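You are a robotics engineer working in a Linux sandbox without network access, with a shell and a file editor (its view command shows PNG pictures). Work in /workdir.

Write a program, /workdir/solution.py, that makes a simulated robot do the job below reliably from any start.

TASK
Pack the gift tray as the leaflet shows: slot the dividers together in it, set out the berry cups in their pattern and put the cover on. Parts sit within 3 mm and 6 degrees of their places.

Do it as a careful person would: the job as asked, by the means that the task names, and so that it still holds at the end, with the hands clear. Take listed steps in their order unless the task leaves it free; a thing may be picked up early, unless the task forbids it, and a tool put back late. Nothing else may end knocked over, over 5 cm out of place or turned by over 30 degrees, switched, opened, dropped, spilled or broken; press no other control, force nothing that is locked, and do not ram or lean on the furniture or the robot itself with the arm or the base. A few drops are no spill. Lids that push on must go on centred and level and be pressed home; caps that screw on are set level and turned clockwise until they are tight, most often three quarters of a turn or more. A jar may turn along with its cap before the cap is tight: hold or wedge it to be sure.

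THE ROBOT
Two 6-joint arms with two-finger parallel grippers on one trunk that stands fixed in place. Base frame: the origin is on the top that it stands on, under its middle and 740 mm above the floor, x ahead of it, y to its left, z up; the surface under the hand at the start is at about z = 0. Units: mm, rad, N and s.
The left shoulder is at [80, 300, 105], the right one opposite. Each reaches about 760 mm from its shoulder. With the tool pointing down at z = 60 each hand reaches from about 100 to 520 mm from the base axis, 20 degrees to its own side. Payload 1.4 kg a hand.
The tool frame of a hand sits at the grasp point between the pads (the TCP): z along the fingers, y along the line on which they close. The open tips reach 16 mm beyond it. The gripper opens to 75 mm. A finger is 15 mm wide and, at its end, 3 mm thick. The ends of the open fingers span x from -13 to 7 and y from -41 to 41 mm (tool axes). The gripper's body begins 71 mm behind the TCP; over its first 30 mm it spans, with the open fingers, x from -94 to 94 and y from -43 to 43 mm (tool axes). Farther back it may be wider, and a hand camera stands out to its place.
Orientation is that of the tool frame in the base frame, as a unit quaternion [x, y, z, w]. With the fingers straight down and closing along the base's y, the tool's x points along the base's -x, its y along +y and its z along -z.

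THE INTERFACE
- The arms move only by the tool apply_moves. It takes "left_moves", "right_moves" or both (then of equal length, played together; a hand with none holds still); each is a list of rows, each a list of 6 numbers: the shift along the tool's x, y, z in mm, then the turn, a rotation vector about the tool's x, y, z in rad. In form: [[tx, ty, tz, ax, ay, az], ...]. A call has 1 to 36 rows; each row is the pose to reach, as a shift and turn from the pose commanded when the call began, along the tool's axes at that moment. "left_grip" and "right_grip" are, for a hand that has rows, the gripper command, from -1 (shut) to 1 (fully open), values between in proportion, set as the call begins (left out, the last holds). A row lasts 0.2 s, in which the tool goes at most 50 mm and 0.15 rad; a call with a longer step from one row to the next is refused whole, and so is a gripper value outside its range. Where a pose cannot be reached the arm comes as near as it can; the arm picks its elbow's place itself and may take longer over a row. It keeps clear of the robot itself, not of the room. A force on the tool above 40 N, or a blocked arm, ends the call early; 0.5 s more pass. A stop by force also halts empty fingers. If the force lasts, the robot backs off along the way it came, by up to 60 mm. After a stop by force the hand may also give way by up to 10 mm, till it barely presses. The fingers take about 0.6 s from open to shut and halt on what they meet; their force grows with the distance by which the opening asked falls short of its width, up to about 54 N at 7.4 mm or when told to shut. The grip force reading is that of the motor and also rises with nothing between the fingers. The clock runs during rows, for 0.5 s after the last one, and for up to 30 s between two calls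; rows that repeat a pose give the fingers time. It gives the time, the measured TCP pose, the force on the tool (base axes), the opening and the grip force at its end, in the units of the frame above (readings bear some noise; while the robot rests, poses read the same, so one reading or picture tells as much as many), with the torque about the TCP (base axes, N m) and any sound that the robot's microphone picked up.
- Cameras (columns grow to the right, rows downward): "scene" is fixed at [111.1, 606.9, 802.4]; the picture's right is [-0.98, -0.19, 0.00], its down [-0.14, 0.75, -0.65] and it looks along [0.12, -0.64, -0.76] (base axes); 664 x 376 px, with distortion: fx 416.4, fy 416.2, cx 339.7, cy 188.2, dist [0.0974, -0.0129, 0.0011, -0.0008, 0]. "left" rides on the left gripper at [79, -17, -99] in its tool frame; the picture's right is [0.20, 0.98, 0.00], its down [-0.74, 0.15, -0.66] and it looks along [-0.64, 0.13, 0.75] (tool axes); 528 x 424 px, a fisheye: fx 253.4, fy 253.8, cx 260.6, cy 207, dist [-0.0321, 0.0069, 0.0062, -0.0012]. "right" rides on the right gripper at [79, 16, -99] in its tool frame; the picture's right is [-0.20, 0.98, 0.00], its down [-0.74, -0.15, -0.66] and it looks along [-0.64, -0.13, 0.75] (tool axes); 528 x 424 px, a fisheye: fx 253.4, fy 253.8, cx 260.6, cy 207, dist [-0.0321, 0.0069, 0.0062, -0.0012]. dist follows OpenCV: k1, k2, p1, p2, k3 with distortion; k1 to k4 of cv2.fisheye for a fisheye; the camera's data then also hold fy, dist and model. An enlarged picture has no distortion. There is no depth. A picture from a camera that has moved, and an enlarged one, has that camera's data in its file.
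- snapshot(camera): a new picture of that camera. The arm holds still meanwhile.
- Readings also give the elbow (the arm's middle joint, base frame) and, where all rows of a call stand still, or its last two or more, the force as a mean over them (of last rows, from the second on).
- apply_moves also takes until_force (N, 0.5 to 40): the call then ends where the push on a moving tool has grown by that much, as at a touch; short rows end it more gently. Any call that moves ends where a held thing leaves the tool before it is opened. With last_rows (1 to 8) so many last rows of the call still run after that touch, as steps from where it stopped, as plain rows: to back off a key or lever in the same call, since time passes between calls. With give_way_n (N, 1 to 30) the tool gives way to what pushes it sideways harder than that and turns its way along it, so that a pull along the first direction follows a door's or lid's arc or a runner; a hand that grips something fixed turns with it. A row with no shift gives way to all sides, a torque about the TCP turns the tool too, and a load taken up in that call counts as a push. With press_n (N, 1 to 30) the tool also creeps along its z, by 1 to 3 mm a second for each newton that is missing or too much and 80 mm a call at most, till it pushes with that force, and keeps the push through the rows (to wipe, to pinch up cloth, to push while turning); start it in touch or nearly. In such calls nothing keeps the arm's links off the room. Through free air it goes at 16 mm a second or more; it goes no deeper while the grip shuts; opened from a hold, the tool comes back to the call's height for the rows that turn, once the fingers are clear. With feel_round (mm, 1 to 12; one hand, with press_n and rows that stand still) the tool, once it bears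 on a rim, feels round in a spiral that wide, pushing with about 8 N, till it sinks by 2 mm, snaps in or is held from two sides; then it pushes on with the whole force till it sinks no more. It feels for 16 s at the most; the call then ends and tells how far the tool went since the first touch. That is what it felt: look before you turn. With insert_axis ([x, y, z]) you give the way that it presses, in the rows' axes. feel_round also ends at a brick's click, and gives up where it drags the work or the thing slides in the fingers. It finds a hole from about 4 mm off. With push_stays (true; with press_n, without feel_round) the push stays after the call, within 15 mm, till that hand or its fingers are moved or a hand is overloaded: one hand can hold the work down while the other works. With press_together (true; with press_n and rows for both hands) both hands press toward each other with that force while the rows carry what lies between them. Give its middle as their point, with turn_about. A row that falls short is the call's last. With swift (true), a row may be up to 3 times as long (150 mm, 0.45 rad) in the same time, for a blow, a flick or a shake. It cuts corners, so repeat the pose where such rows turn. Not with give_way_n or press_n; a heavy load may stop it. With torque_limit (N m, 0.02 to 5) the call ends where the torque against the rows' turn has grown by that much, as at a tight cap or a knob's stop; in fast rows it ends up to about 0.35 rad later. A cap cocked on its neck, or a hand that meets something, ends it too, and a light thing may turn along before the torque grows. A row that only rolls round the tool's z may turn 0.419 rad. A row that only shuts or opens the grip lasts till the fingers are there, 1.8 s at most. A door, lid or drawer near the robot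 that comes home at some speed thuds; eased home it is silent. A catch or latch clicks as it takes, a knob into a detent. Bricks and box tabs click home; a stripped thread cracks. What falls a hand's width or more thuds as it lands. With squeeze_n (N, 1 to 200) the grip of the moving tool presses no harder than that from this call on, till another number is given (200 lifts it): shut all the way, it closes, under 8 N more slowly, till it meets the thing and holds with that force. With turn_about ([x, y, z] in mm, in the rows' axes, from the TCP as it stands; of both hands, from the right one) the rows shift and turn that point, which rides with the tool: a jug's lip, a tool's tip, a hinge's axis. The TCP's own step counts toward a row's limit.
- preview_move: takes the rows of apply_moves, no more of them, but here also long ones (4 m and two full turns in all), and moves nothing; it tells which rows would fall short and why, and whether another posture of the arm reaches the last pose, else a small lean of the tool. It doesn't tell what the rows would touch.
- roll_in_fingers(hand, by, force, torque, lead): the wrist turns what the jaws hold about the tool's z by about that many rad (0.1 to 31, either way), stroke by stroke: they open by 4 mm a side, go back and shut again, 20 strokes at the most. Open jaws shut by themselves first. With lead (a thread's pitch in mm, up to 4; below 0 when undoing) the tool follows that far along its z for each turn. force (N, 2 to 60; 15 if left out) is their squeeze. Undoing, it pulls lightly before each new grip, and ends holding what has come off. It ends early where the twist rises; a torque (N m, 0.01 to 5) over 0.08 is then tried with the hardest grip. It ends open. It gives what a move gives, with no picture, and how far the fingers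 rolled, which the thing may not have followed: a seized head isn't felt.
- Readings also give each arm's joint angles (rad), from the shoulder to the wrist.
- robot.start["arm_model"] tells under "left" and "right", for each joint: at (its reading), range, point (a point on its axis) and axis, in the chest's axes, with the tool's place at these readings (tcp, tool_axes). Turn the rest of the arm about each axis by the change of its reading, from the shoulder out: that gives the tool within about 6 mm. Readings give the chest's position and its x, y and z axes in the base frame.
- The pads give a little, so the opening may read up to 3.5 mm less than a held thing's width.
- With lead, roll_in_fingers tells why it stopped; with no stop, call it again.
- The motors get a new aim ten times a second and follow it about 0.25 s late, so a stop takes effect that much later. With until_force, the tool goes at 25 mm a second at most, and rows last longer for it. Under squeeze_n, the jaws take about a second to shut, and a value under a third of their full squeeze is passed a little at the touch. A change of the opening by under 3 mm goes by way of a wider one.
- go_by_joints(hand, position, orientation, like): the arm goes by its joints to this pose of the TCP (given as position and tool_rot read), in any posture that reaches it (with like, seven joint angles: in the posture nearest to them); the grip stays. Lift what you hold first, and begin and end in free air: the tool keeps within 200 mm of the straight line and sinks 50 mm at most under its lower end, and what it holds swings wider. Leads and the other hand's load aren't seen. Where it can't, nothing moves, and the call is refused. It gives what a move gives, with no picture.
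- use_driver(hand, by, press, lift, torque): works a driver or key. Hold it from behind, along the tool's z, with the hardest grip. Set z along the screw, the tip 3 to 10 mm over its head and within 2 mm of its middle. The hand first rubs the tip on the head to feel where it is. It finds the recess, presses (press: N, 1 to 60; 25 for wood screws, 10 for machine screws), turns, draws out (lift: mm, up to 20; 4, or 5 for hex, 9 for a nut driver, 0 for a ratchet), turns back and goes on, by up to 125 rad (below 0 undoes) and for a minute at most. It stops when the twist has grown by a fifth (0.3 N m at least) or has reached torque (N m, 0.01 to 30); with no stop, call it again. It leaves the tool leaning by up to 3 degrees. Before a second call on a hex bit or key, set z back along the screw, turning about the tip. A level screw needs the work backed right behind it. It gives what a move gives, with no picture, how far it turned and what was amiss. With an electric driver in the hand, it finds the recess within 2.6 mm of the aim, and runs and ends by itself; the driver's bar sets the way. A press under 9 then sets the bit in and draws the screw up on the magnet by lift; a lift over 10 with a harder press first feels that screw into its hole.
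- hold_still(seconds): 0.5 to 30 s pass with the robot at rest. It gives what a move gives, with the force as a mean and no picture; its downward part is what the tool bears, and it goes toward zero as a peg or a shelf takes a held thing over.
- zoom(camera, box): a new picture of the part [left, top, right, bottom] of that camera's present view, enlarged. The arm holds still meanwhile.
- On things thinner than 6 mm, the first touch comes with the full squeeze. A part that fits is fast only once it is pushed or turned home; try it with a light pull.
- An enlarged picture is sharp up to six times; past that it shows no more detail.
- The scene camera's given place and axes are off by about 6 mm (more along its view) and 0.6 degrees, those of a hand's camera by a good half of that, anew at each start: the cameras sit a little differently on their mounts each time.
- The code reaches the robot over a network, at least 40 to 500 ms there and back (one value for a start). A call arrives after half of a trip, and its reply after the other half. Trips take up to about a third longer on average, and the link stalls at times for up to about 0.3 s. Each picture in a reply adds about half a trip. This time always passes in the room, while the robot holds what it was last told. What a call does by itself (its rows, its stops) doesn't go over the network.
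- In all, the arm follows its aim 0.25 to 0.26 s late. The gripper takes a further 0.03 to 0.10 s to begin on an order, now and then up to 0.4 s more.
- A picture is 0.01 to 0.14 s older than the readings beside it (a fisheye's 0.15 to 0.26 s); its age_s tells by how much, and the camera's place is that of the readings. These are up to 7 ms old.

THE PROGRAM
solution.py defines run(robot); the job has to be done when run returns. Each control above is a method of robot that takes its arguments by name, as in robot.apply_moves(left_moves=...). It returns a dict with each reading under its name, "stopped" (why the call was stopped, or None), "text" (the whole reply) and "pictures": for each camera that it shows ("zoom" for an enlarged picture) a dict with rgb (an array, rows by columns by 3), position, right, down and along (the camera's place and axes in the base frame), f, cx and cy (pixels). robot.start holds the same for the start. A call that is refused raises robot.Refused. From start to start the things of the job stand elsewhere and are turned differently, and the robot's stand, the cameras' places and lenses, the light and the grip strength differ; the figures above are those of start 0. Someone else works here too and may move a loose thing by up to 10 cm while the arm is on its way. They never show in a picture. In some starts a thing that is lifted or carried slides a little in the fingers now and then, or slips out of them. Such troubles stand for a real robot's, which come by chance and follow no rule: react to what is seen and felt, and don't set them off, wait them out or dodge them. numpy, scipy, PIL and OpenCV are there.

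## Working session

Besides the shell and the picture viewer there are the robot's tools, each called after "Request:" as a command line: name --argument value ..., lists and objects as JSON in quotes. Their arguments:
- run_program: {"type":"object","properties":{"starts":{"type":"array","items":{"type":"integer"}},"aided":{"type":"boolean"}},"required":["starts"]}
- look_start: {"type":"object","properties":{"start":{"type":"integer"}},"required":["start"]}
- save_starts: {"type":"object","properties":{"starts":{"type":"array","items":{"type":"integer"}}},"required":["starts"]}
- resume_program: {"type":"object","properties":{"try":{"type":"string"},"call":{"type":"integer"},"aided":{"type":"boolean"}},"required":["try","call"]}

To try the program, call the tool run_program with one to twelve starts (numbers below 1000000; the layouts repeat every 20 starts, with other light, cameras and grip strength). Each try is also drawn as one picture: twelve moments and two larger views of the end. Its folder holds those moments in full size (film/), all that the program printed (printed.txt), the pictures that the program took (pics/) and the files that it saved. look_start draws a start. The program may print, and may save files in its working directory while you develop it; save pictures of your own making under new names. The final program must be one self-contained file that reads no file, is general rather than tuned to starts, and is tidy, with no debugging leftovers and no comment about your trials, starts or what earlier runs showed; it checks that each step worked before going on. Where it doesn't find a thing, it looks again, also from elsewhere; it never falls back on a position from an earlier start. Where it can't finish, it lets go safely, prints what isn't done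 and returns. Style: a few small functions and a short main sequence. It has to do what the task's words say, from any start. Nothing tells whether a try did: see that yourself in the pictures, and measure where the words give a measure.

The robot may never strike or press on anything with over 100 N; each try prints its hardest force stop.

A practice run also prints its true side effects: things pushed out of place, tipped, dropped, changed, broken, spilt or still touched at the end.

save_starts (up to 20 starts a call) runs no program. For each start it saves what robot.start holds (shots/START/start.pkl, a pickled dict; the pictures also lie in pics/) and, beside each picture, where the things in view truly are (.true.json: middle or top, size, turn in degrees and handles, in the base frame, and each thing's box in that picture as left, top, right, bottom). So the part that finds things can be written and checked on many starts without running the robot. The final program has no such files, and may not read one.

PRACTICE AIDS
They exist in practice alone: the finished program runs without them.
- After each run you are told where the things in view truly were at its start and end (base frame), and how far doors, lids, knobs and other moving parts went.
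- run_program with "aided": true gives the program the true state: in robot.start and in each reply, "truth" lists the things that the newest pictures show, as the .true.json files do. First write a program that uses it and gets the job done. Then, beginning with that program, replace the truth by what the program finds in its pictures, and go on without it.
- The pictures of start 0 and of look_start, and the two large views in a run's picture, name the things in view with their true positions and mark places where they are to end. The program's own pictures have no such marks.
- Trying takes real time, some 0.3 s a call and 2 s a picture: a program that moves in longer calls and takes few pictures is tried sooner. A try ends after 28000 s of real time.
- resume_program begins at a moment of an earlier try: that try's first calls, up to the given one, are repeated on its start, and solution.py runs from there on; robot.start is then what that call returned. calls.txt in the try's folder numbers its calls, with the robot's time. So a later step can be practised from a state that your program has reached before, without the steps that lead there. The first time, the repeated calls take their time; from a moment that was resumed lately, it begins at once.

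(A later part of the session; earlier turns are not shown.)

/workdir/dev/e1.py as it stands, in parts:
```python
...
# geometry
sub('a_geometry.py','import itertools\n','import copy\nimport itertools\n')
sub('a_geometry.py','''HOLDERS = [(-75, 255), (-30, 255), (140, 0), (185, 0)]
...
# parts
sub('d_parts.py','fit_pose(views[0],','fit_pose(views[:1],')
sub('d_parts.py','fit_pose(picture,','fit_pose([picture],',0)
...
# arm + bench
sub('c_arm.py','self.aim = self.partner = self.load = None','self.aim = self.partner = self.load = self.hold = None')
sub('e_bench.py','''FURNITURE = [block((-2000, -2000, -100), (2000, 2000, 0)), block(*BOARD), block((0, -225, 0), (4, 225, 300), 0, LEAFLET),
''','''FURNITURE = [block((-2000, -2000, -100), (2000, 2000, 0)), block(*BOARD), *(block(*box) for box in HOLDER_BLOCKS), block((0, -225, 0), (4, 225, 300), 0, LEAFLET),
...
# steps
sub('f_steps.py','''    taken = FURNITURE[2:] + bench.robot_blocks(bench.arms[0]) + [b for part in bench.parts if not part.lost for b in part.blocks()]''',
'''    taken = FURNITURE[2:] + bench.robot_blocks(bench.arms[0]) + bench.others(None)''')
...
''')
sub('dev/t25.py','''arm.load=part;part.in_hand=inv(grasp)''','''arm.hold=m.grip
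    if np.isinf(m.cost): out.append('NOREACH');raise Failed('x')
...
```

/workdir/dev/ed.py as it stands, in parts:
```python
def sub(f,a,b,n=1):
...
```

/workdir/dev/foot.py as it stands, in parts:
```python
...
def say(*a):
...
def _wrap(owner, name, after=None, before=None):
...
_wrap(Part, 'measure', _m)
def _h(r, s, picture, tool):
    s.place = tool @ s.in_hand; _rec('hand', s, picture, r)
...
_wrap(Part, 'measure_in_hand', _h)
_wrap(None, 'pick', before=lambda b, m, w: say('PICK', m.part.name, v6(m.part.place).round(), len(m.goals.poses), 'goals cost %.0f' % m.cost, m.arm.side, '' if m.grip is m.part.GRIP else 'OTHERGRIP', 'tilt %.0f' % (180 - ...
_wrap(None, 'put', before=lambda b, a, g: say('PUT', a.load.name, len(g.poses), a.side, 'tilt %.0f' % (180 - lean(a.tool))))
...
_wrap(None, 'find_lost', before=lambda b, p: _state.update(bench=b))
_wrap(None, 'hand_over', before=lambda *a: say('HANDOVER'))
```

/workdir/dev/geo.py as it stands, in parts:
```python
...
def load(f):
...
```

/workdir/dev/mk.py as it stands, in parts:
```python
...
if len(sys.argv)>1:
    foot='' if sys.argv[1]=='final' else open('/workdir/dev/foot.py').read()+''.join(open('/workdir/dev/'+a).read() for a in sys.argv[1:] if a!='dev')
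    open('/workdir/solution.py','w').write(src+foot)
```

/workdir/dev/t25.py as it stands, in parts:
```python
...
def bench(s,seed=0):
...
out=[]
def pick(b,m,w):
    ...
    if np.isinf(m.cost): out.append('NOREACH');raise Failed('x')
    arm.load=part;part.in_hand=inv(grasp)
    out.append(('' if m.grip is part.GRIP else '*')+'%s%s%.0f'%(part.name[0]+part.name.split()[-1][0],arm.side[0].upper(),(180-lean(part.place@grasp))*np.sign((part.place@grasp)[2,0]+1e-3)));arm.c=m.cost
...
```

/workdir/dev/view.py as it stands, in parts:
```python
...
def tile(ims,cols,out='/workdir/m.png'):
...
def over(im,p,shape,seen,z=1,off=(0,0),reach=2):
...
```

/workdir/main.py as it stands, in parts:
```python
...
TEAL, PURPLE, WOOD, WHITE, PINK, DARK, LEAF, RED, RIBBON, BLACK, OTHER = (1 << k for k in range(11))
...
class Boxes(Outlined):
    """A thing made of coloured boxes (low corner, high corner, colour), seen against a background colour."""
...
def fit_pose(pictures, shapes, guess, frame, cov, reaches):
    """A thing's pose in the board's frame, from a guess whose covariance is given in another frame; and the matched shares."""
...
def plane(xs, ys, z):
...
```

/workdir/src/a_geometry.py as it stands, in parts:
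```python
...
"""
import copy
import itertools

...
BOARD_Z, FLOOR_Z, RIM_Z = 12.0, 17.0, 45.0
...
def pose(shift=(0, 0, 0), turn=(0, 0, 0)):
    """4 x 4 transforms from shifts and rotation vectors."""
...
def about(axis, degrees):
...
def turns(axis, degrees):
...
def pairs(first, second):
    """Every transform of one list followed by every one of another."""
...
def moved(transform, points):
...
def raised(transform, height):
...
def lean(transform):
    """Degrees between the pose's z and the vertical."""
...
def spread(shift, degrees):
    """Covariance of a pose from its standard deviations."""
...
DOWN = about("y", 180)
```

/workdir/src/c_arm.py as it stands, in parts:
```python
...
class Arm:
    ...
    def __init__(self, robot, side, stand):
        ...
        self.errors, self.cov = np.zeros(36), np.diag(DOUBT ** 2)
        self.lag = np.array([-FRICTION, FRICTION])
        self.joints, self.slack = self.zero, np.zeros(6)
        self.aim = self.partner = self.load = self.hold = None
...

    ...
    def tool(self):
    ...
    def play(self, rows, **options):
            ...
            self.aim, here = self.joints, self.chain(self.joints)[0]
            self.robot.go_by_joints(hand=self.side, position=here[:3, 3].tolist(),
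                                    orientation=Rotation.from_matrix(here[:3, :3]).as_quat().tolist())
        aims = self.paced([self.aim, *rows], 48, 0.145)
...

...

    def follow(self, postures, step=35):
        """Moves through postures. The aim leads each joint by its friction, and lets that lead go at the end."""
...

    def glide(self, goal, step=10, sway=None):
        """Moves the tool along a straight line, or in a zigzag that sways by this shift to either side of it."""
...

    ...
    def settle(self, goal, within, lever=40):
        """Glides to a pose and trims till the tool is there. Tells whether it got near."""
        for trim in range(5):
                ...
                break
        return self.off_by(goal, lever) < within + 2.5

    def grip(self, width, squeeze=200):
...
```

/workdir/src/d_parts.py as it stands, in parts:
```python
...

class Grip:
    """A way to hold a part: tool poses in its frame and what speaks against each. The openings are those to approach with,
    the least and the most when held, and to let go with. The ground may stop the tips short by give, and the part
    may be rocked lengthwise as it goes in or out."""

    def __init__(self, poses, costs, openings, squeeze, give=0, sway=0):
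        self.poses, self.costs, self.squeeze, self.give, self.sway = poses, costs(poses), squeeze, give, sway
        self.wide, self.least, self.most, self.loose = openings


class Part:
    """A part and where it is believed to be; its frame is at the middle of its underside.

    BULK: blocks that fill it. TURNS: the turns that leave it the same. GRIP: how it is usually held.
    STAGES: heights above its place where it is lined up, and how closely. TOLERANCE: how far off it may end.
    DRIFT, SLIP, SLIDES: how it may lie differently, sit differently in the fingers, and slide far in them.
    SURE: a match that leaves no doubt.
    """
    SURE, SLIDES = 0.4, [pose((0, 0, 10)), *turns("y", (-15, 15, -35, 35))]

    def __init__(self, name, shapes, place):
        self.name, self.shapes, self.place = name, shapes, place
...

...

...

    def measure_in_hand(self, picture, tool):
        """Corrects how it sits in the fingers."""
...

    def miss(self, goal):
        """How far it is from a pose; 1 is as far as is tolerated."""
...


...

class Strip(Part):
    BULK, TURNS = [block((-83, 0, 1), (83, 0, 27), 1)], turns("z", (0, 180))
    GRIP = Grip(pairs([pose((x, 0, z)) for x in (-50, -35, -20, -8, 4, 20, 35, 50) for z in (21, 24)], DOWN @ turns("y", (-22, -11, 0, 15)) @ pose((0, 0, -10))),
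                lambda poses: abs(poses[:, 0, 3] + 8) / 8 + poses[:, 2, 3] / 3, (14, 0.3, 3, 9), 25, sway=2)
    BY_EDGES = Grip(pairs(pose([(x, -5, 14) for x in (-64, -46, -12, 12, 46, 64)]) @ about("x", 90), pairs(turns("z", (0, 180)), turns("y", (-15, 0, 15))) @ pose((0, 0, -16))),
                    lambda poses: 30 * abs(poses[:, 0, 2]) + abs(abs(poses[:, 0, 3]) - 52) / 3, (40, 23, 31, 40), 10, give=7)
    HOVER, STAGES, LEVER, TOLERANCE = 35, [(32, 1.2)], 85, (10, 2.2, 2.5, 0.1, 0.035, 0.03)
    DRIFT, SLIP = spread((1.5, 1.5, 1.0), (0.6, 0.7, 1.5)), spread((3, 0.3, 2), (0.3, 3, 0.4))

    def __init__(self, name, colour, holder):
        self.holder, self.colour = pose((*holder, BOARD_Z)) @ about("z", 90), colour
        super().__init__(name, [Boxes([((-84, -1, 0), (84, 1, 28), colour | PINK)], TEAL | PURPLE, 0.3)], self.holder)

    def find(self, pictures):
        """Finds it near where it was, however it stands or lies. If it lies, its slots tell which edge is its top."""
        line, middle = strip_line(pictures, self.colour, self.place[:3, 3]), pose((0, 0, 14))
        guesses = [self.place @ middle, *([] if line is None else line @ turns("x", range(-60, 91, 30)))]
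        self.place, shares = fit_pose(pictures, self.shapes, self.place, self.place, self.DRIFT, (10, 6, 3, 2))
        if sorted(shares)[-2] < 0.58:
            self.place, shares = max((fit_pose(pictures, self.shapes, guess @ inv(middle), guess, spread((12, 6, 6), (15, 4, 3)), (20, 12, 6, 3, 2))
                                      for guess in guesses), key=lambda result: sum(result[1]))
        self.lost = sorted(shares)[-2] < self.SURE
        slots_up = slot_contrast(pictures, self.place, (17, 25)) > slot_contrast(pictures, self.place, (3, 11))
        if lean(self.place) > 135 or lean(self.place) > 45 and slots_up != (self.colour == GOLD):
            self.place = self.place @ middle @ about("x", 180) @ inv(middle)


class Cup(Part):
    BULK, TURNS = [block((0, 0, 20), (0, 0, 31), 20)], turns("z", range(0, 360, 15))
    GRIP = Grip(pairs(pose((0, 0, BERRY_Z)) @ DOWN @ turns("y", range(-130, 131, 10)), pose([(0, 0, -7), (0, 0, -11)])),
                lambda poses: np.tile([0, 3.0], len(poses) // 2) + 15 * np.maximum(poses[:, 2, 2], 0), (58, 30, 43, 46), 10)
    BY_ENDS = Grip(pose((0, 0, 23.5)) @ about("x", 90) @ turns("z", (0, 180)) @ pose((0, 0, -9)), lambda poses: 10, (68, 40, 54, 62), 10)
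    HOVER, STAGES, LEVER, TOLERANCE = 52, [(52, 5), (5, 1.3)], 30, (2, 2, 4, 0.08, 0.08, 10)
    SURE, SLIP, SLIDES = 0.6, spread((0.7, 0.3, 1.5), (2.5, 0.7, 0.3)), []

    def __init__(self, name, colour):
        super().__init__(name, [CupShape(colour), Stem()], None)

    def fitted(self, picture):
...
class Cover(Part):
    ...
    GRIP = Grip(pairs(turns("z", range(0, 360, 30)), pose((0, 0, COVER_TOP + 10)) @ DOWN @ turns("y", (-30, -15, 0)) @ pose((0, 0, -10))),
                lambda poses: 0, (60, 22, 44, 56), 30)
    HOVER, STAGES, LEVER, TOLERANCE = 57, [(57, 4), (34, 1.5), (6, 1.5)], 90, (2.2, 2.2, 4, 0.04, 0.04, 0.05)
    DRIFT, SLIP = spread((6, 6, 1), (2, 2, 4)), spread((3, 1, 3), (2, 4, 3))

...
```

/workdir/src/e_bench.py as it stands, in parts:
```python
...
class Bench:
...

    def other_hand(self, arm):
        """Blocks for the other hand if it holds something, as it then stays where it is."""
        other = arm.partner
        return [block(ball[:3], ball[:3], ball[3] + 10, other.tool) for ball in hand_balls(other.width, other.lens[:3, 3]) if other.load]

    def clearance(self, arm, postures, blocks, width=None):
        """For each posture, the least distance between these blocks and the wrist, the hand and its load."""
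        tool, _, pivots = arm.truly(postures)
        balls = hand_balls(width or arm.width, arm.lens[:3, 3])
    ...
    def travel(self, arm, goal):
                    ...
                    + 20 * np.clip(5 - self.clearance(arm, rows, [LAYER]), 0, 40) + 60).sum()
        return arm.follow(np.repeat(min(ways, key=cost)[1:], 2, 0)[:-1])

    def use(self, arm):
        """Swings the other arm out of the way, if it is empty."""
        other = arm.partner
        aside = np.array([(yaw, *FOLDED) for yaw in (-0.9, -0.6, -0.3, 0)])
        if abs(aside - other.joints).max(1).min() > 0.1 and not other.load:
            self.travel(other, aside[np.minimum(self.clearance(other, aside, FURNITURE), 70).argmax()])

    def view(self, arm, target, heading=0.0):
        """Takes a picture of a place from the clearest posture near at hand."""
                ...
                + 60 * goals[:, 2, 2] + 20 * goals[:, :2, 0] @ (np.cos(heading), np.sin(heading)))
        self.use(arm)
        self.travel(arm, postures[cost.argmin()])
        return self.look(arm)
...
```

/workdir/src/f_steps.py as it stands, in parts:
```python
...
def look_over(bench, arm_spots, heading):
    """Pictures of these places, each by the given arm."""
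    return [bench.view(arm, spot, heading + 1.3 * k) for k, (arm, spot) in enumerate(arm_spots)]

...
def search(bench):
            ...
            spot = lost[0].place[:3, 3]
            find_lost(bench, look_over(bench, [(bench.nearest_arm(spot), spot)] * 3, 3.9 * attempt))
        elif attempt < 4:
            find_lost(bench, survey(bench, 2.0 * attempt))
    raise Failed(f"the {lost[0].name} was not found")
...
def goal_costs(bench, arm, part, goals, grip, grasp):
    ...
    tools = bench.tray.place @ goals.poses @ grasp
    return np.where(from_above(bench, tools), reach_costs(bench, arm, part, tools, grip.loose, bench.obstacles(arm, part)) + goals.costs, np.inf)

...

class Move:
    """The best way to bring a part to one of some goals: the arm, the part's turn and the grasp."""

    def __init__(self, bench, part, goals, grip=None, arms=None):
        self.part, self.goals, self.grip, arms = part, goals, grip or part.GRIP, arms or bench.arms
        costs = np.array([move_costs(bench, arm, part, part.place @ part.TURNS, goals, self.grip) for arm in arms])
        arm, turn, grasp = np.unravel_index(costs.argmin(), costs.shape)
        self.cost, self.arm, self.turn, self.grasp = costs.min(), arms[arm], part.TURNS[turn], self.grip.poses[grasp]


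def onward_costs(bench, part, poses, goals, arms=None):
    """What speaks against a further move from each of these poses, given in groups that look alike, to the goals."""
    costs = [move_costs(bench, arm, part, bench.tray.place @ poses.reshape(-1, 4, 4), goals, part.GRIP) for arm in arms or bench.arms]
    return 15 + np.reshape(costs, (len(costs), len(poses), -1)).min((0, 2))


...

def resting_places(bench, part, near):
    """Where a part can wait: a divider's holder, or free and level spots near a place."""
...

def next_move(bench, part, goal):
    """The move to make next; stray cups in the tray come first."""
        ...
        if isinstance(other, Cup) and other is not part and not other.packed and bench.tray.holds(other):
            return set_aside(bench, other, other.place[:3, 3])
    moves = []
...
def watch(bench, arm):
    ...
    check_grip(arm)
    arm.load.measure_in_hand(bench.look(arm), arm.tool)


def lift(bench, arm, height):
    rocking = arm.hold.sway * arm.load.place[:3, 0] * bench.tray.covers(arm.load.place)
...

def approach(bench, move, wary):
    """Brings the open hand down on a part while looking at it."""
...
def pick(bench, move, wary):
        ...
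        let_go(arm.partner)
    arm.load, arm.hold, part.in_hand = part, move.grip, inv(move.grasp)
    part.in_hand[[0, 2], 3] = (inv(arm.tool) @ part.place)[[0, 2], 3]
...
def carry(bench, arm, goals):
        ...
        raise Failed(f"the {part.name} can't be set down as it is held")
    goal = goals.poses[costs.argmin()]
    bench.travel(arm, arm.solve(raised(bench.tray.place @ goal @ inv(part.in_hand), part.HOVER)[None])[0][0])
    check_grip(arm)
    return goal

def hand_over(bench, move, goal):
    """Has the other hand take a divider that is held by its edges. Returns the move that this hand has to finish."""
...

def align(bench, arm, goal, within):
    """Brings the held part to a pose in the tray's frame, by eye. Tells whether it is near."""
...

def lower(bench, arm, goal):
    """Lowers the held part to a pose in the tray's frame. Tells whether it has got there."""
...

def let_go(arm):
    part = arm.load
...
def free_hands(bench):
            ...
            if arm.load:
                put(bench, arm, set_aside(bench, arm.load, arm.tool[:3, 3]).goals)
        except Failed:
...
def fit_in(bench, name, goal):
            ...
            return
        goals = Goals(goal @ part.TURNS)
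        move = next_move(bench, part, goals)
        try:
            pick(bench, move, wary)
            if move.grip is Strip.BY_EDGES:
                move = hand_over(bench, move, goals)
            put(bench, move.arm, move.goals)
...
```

```bash
cd /workdir/dev; cp -r ../src /tmp/src_021; python - <<'E'
from ed import *
# ---- arm: droop, resync
sub('a_geometry.py','import copy\n','import contextlib\nimport copy\n')
sub('c_arm.py','''        self.lag = np.array([-FRICTION, FRICTION])
        self.joints, self.slack = self.zero, np.zeros(6)''','''        self.joints, self.slack, self.droop = self.zero, np.zeros(6), np.zeros(6)''')
sub('c_arm.py','''            self.robot.go_by_joints(hand=self.side, position=here[:3, 3].tolist(),
                                    orientation=Rotation.from_matrix(here[:3, :3]).as_quat().tolist())''','''            with contextlib.suppress(self.robot.Refused):
                self.robot.go_by_joints(hand=self.side, position=here[:3, 3].tolist(),
                                        orientation=Rotation.from_matrix(here[:3, :3]).as_quat().tolist())''')
between('c_arm.py','    def follow(','    def glide(','''    def follow(self, postures):
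        """Moves through postures. The aim leads each joint by its friction, and lets that lead go at the end."""
        reached, lead, rows = self.joints, 0, []
        for row in self.paced([self.joints, *postures], 35, 0.12):
            moving = abs(row - reached) > 0.0012
            lead = np.where(moving, np.sign(row - reached) * FRICTION, lead)
            reached = np.where(moving, row, reached)
            rows.append(reached + lead)
        return self.play(np.array([*rows, rows[-1], reached]) + self.droop)

''')
sub('c_arm.py','''        """Glides to a pose and trims till the tool is there. Tells whether it got near."""''','''        """Glides to a pose and trims till the tool is there, learning how far the joints droop. Tells whether it got near."""''')
sub('c_arm.py','''                break
        return self.off_by(goal, lever) < within + 2.5''','''                break
            self.droop = np.clip(0.6 * self.droop + 0.4 * (self.aim - self.joints), -0.015, 0.015)
        return self.off_by(goal, lever) < within + 2.5''')
sub('e_bench.py','''        return arm.follow(np.repeat(''','''        arm.droop = np.zeros(6)
        return arm.follow(np.repeat(''')
# ---- bench
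between('e_bench.py','    def other_hand(','    def clearance(','''    def other_hand(self, arm):
        """Blocks for the other hand if it holds out a divider to this one."""
        other = arm.partner
        if other.load and other.hold is Strip.BY_EDGES:
            return [block(ball[:3], ball[:3], ball[3] + 10, other.tool) for ball in hand_balls(other.width, other.lens[:3, 3])]
        return []

''')
sub('e_bench.py','''"""Swings the other arm out of the way, if it is empty."""''','''"""Swings the other arm out of the way, unless it holds something out to this one."""''')
sub('e_bench.py','> 0.1 and not other.load:','> 0.1 and not self.other_hand(arm):')
between('e_bench.py','    def view(','        self.use(arm)\n        self.travel(arm, postures','''    def view(self, arm, target, heading):
        """Takes a picture of a place, from the side at this heading if that is clear and near at hand."""
        goals = pose((*target[:2], 30)) @ pairs(turns("z", range(0, 360, 15)), DOWN @ turns("y", range(-45, 31, 15))) @ pose((-10, 0, -135))
        postures, short = arm.solve(goals)
        aside = (goals @ arm.lens)[:, :2, 3] - target[:2] - 110 * np.array([np.cos(heading), np.sin(heading)])
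        cost = (short + np.maximum(25 - self.clearance(arm, postures, self.obstacles(arm, arm.load) + [LAYER]), 0) * 5
                + 8 * abs(postures - arm.joints).max(1) + 60 * goals[:, 2, 2] + 0.25 * norm(aside, axis=1))
''')
sub('f_steps.py','heading + 1.3 * k)','heading + 2.1 * k)')
sub('f_steps.py','* 3, 3.9 * attempt))','* 3, attempt))')
sub('f_steps.py','survey(bench, 2.0 * attempt)','survey(bench, attempt)')
# ---- parts
between('d_parts.py','class Grip:','class Part:','''class Grip:
    """A way to hold a part: tool poses in its frame and what speaks against each. The openings are those to approach with,
    the least and the most when held, and to let go with; slip is how it may come to sit differently in the fingers.
    The ground may stop the tips short by give, and the part may be rocked lengthwise by sway as it goes in or out."""

    def __init__(self, poses, costs, openings, squeeze, slip, give=0, sway=0):
        self.poses, self.costs, self.squeeze, self.slip, self.give, self.sway = poses, costs(poses), squeeze, slip, give, sway
        self.wide, self.least, self.most, self.loose = openings


''')
between('d_parts.py','    BULK: blocks that fill it.','    def __init__(self, name, shapes, place):','''    BULK: blocks that fill it. TURNS: the turns that leave it the same. GRIP: how it is usually held.
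    STAGES: heights above its place where it is lined up, and how closely. TOLERANCE: how far off it may end.
    DRIFT: how it may lie differently. SLIDES: how it may slide far in the fingers. SURE: a match that leaves no doubt.
    HEADINGS: the ways it may stand. LYING: how it may lie on its side.
    """
    SURE, SLIDES, HEADINGS = 0.4, [pose((0, 0, 10)), *turns("y", (-15, 15, -35, 35))], turns("z", [0])

''')
between('d_parts.py','    def measure_in_hand(','    def miss(','''    def measure_in_hand(self, picture, tool, slip):
        """Corrects how it sits in the fingers."""
        pads = tool @ pose((0, 0, 8))
        for k, slide in enumerate([np.eye(4), *self.SLIDES]):
            guess = pads @ slide @ inv(pads) @ tool @ self.in_hand
            place, shares = fit_pose([picture], self.shapes, guess, pads, slip, (20, 10, 6, 3, 2))
            if max(shares) > (0.72 if k else 0.35):
                self.in_hand = inv(tool) @ place
            if max(shares) > (0.72 if k else 0.6):
                break
        self.place = tool @ self.in_hand

    def leeway(self):
        """Turns that closing fingers may give it."""
        return [np.eye(4)]

''')
between('d_parts.py','class Strip(Part):','    def find(self, pictures):\n        """Finds it near','''class Strip(Part):
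    BULK, TURNS, HEADINGS = [block((-83, 0, 1), (83, 0, 27), 1)], turns("z", (0, 180)), turns("z", (0, 45, 90, 135))
    LYING = pose((0, 14, 7)) @ about("x", 90) @ TURNS
    GRIP = Grip(pairs([pose((x, 0, z)) for x in (-50, -35, -20, -8, 4, 20, 35, 50) for z in (21, 24)],
                      DOWN @ turns("y", (-22, -11, 0, 15)) @ pose((0, 0, -10))),
                lambda poses: abs(poses[:, 0, 3] + 8) / 8 + poses[:, 2, 3] / 3,
                (14, 0.3, 3, 9), 25, spread((3, 0.3, 2), (0.3, 3, 0.4)), sway=2)
    BY_EDGES = Grip(pairs(pose([(x, -5, 14) for x in (-64, -46, -12, 12, 46, 64)]) @ about("x", 90),
                          pairs(turns("z", (0, 180)), turns("y", (-15, 0, 15))) @ pose((0, 0, -16))),
                    lambda poses: 30 * abs(poses[:, 0, 2]) + abs(abs(poses[:, 0, 3]) - 52) / 3,
                    (40, 22, 31, 40), 10, spread((3, 0.3, 2), (5, 3, 0.4)), give=7)
    HOVER, STAGES, LEVER, TOLERANCE = 35, [(32, 1.2)], 85, (10, 2.4, 4.5, 0.12, 0.035, 0.03)
    DRIFT = spread((1.5, 1.5, 1.0), (0.6, 0.7, 1.5))

    def __init__(self, name, colour, holder):
        super().__init__(name, [Boxes([((-84, -1, 0), (84, 1, 28), colour | PINK)], TEAL | PURPLE, 0.3)], pose((*holder, BOARD_Z)) @ about("z", 90))
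        self.colour = colour

    def leeway(self):
        """If it leans, the fingers may come more upright than it is."""
        angle = min(np.degrees(np.arcsin(abs(self.place[2, 1:3]).min())), 25)
        return pose((0, 0, 17)) @ turns("x", (0, -angle, angle) if angle > 8 else [0]) @ pose((0, 0, -17))

''')
between('d_parts.py','class Cup(Part):','    def __init__(self, name, colour):\n        super().__init__(name, [CupShape','''class Cup(Part):
    BULK, TURNS = [block((0, 0, 20), (0, 0, 31), 20)], turns("z", range(0, 360, 15))
    LYING = on_side(100) @ turns("z", (0, 180))
    GRIP = Grip(pairs(pose((0, 0, BERRY_Z)) @ DOWN @ turns("y", range(-130, 131, 10)), pose([(0, 0, -7), (0, 0, -11)])),
                lambda poses: np.tile([0, 3.0], len(poses) // 2) + 15 * np.maximum(poses[:, 2, 2], 0),
                (58, 30, 43, 46), 10, spread((0.7, 0.3, 1.5), (2.5, 0.7, 0.3)))
    BY_ENDS = Grip(pose((0, 0, 23.5)) @ about("x", 90) @ turns("z", (0, 180)) @ pose((0, 0, -9)), lambda poses: 10, (68, 40, 54, 62), 10, GRIP.slip)
    HOVER, STAGES, LEVER, TOLERANCE = 52, [(52, 5), (5, 1.3)], 30, (2, 2, 4, 0.08, 0.08, 10)
    SURE, SLIDES = 0.6, []

''')
sub('d_parts.py','''lambda poses: 0, (60, 22, 44, 56), 30)''','''lambda poses: 0, (60, 22, 44, 56), 30, spread((3, 1, 3), (2, 4, 3)))''')
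sub('d_parts.py','''    DRIFT, SLIP = spread((6, 6, 1), (2, 2, 4)), spread((3, 1, 3), (2, 4, 3))''','''    DRIFT = spread((6, 6, 1), (2, 2, 4))''')
sub('f_steps.py','arm.load.measure_in_hand(bench.look(arm), arm.tool)','arm.load.measure_in_hand(bench.look(arm), arm.tool, arm.hold.slip)')
# ---- planning
sub('f_steps.py','''    return np.where(from_above(bench, tools), reach_costs(bench, arm, part, tools, grip.loose, bench.obstacles(arm, part)) + goals.costs, np.inf)''',
'''    return reach_costs(bench, arm, part, tools, grip.loose, bench.obstacles(arm, part)) + goals.costs + 100 * ~from_above(bench, tools)''')
between('f_steps.py','class Move:','def onward_costs(','''class Move:
    """The best way to bring a part to one of some goals: the arm, the part's turn, the grasp and how the part then sits.
    With onward goals, the other hand takes it over and brings it there."""

    def __init__(self, bench, part, goals, grip=None, arms=None, onward=None):
        self.part, self.goals, self.grip, self.onward = part, goals, grip or part.GRIP, onward
        arms, leeway = arms or bench.arms, part.leeway()
        costs = np.array([[move_costs(bench, arm, part, part.place @ part.TURNS @ roll, goals, self.grip) + 4 * bool(k)
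                           for k, roll in enumerate(leeway)] for arm in arms])
        arm, roll, turn, grasp = np.unravel_index(costs.argmin(), costs.shape)
        self.cost, self.arm, self.turn = costs.min(), arms[arm], part.TURNS[turn]
        self.grasp, self.in_hand = leeway[roll] @ self.grip.poses[grasp], inv(self.grip.poses[grasp])


''')
between('f_steps.py','def resting_places(','def next_move(','''def resting_places(bench, part, near, shun=(0, 0, 1000)):
    """Free and level spots where a part can wait, near one place and well away from another. Dividers show only on the mat."""
    spots, balls = plane(range(-165, 300, 45), range(-540, 541, 45), 0).reshape(-1, 3), part.balls(np.eye(4))
    spots[:, 2] = ground(spots[:, 0], spots[:, 1])
    poses = pairs(pose(spots[spots[:, 2] >= BOARD_Z * isinstance(part, Strip)]), part.HEADINGS)
    spots, points, room = poses[:, :3, 3], moved(poses, balls[:, :3]), room_at(bench, part, poses)
    level = np.all([ground(points[..., 0] + x, points[..., 1] + y) == spots[:, 2:] for x, y in COMPASS[6::12] * (balls[0, 3] * 2 + 5)], (0, 2))
    reach = np.min([abs(norm(spots - arm.shoulder(), axis=1) - 300) for arm in bench.arms], 0)
    costs = 300 / np.clip(room, 1, 60) + (reach + norm(spots - near, axis=1)) / 50
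    free = level & (room > 12) & (norm(points - shun, axis=-1).min(1) > 125)
    return Goals(inv(bench.tray.place) @ poses, np.where(free, costs, np.inf), 10 + 4 * len(part.HEADINGS))


def varied(goals, changes, costs=0.0):
    """Each goal with each of these changes."""
    return Goals(pairs(goals.poses, changes), (goals.costs[:, None] + costs + np.zeros(len(changes))).ravel())


def some_turns(part):
    return part.TURNS[::len(part.TURNS) // 12 or 1]


def choices(bench, part, goal):
    """Moves that get a part toward its goal, simplest first."""
    yield Move(bench, part, goal)
    upright, here = lean(part.place) < 45, part.place[:3, 3]
    middle = np.mean([arm.shoulder() for arm in bench.arms], 0) + (200, 0, 0)
    spots = resting_places(bench, part, middle if isinstance(part, Strip) else (here + bench.tray.place[:3, 3]) / 2)
    onward = np.minimum(onward_costs(bench, part, spots.poses[:, None] @ some_turns(part), goal), np.inf if upright else 60)
    spots = varied(Goals(spots.poses, spots.costs + onward), some_turns(part))
    if upright:
        yield Move(bench, part, spots)
    else:
        yield from passing(bench, part, middle, spots) if isinstance(part, Strip) else righting(bench, part, spots)
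    for other in bench.parts:
        if other is not part and not other.packed and not isinstance(other, Strip) and depth_to(other.blocks(), here) < 100:
            yield set_aside(bench, other, here)


def passing(bench, strip, middle, spots):
    """Moves for a divider that lies flat: one hand lifts it by its edges and holds it out aslant, and the other stands it up."""
    between = pose(middle * (1, 1, 0) + list(itertools.product((-30, 30), (-70, 0, 70), (70, 100))))
    for arm, yaw in zip(bench.arms, (0, 180)):
        poses = pairs(between, turns("z", range(yaw - 40, yaw + 41, 20)) @ about("x", 45))
        poses = inv(bench.tray.place) @ poses[room_at(bench, strip, poses) > 15]
        goals = Goals(poses, onward_costs(bench, strip, poses[:, None] @ strip.TURNS, spots, [arm.partner]), 20)
        yield Move(bench, strip, goals, strip.BY_EDGES, [arm], spots)


def righting(bench, cup, spots):
    """Moves for a cup on its side: stand it up, if need be leaning a little, as it rights itself; or lay it where that is easier."""
    tilts = np.array([0, -10, 10, -20, 20])
    upright = varied(spots, [raised(about("y", tilt), 16 * abs(np.sin(np.radians(tilt)))) for tilt in tilts], tilts ** 2 / 40)
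    yield Move(bench, cup, upright)
    lying = spots.poses[:, None] @ cup.LYING
    lying = varied(Goals(lying[:, 0], onward_costs(bench, cup, lying, upright)), turns("z", (0, 180)))
    yield Move(bench, cup, lying)
    yield Move(bench, cup, varied(lying, turns("z", (90,))), cup.BY_ENDS)


def aside(bench, part, shun=(0, 0, 1000)):
    """Goals that only get a part out of the way, as it stands or lies."""
    spots = varied(resting_places(bench, part, part.place[:3, 3], shun), some_turns(part), 150)
    return spots if lean(part.place) < 40 else varied(spots, part.LYING)


''')
sub('f_steps.py','yield set_aside(bench, other, here)','yield Move(bench, other, aside(bench, other, here))')
sub('f_steps.py','return set_aside(bench, other, other.place[:3, 3])','return Move(bench, other, aside(bench, other))')
sub('f_steps.py','put(bench, arm, set_aside(bench, arm.load, arm.tool[:3, 3]).goals)','put(bench, arm, aside(bench, arm.load))')
sub('f_steps.py','part.in_hand = part, move.grip, inv(move.grasp)','part.in_hand = part, move.grip, move.in_hand')
sub('f_steps.py','''    goal = goals.poses[costs.argmin()]
    bench.travel''','''    goal = goals.poses[costs.argmin()]
    bench.use(arm)
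    bench.travel''')
between('f_steps.py','def hand_over(','def align(','''def hand_over(bench, move):
    """Has the other hand take over. Returns the move that this hand has to finish."""
    move.arm.settle(bench.tray.place @ carry(bench, move.arm, move.goals) @ inv(move.part.in_hand), 3)
    watch(bench, move.arm)
    onward = Move(bench, move.part, move.onward, arms=[move.arm.partner])
    pick(bench, onward, False)
    return onward


''')
sub('f_steps.py','''            if move.grip is Strip.BY_EDGES:
                move = hand_over(bench, move, goals)''','''            if move.onward:
                move = hand_over(bench, move)''')
sub('f_steps.py','''        goals = Goals(goal @ part.TURNS)
        move = next_move(bench, part, goals)''','''        move = next_move(bench, part, Goals(goal @ part.TURNS))''')
between('f_steps.py','def lower(','def let_go(','''def thread(bench, arm, goal):
    """Lowers a divider's ends past the rim. An end that catches there tilts it, and is drawn off. Returns the shifted goal."""
    part = arm.load
    for _ in range(3):
        arm.glide(bench.tray.place @ raised(goal, 20) @ inv(part.in_hand), 2.5, sway(bench, arm))
        watch(bench, arm)
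        if abs(part.place[2, 0]) < 0.025:
            break
        back = pose((-2 * np.sign(part.place[2, 0]), 0, 0))
        goal = goal @ back
        arm.glide(part.place @ back @ inv(part.in_hand))
    return goal


def lower(bench, arm, goal):
    """Lowers the held part to a pose in the tray's frame. Tells whether it has got there."""
    part = arm.load
    if not all(align(bench, arm, raised(goal, height), within) for height, within in part.STAGES):
        return False
    if sway(bench, arm).any():
        goal = thread(bench, arm, goal)
    seat = bench.tray.place @ goal @ inv(part.in_hand)
    for depth in (1, 5, 14):
        if not arm.glide(raised(seat, -depth), 2.5, sway(bench, arm)) or arm.tool[2, 3] < seat[2, 3] + 1 + depth / 2:
            break
    if depth > 1:
        arm.glide(arm.tool)
    check_grip(arm)
    return part.miss(bench.tray.place @ goal) < 2.5


''')
between('f_steps.py','def lift(','def approach(','''def sway(bench, arm):
    """The shift by which the held part is rocked, which is done only in the tray."""
    return arm.hold.sway * arm.load.place[:3, 0] * bench.tray.covers(arm.load.place)


def lift(bench, arm, height):
    arm.glide(raised(arm.tool, height), 4 if sway(bench, arm).any() else 10, sway(bench, arm))
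    watch(bench, arm)


''')
sub('dev/foot.py','def _h(r, s, picture, tool):','def _h(r, s, picture, tool, slip):')
sub('dev/foot.py',"'' if m.grip is m.part.GRIP else 'OTHERGRIP',","'' if m.grip is m.part.GRIP else 'OTHERGRIP', '' if np.allclose(m.grasp @ m.in_hand, np.eye(4), atol=1e-3) else 'ROLLED',")
sub('dev/foot.py',"_wrap(None, 'hand_over'","_wrap(None, 'thread', after=lambda r, b, a, g: norm(r - g) > 0.1 and say('UNHOOKED', (inv(g) @ r)[0, 3]))\n_wrap(None, 'hand_over'")
sub('dev/t25.py','part.in_hand=inv(grasp)','part.in_hand=m.in_hand')
E
python mk.py dev x2.py
cat >> t39.py <<'E'
    import time;t0=time.time();m=next_move(b,s,g);print('   next',m.part.name,m.cost,m.arm.side,bool(m.onward),len(m.goals.poses),'%.0fs'%(time.time()-t0))
E
sed -i "/passing/d" t39.py; OMP_NUM_THREADS=1 python t39.py | grep -v reach;  OMP_NUM_THREADS=1 python t25.py 0 8 12
```

```text
021_start21 274 lean 92 [12.25 23.97 47.83]
   next white divider 92.8306050186381 left True 20 11s
021_start31 157 lean 92 [38.91 16.48 47.6 ]
   next white divider 98.72213951071342 left True 20 8s
021_start22 116 lean 112 [-40.71 -91.3   23.21]
   next gold divider 108.79690576326159 left True 20 11s
021_start25 231 lean 32 [-28.76 232.32  13.13]
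   next gold divider 25.914486520054524 left False 2 0s
021_start24 139 lean 116 [-65.41 172.14  24.77]
   next gold divider 97.12063508679583 left True 20 10s
 0 14 gdL0 gdL0 wdR-11 wdR-22 dcR0 wcR-10 wcR-10 wcR0 wcR-10 pcL0 pcR0 pcR0 pcR0 ccL-15 13s
 8 19 gdL0 gdL0 wdL0 wdL0 dcL-10 wcL0 wcR-20 wcR-18>10(-93,-235,lean 100) wcL40>50(-30,-180,lean 10) wcL0 wcR-30>50(15,-225,lean 20) wcR-10 pcL-10 pcR-20 pcR-10 *pcR31>10(-40,-161,lean 100)!32 pcR40>50(-30,-180,lean 10) pcL0 ccL-15 27s
12 16 gdL0 gdL0 wdL0 wdL-11 dcL0 wcR-20 wcR-20 wcR0 wcR-15>0(-29,-203,lean 100) wcR40>50(-30,-180,lean 10) wcR-10 pcL0 pcL0 pcR-10 pcR0 ccL-15 21s
```

```bash
cd /workdir; wc -l src/*.py; ls; ls runs 2>/dev/null | tail
```

```text
  111 src/a_geometry.py
  247 src/b_picture.py
  179 src/c_arm.py
  325 src/d_parts.py
  124 src/e_bench.py
  509 src/f_steps.py
 1495 total
dev
m.png
main.py
mont.py
pics
runs
shots
solution.py
src
start0
tab.py
020_start27
020_start31
021_start21
021_start22
021_start24
021_start25
021_start27
021_start31
021_start33
021_start34
```

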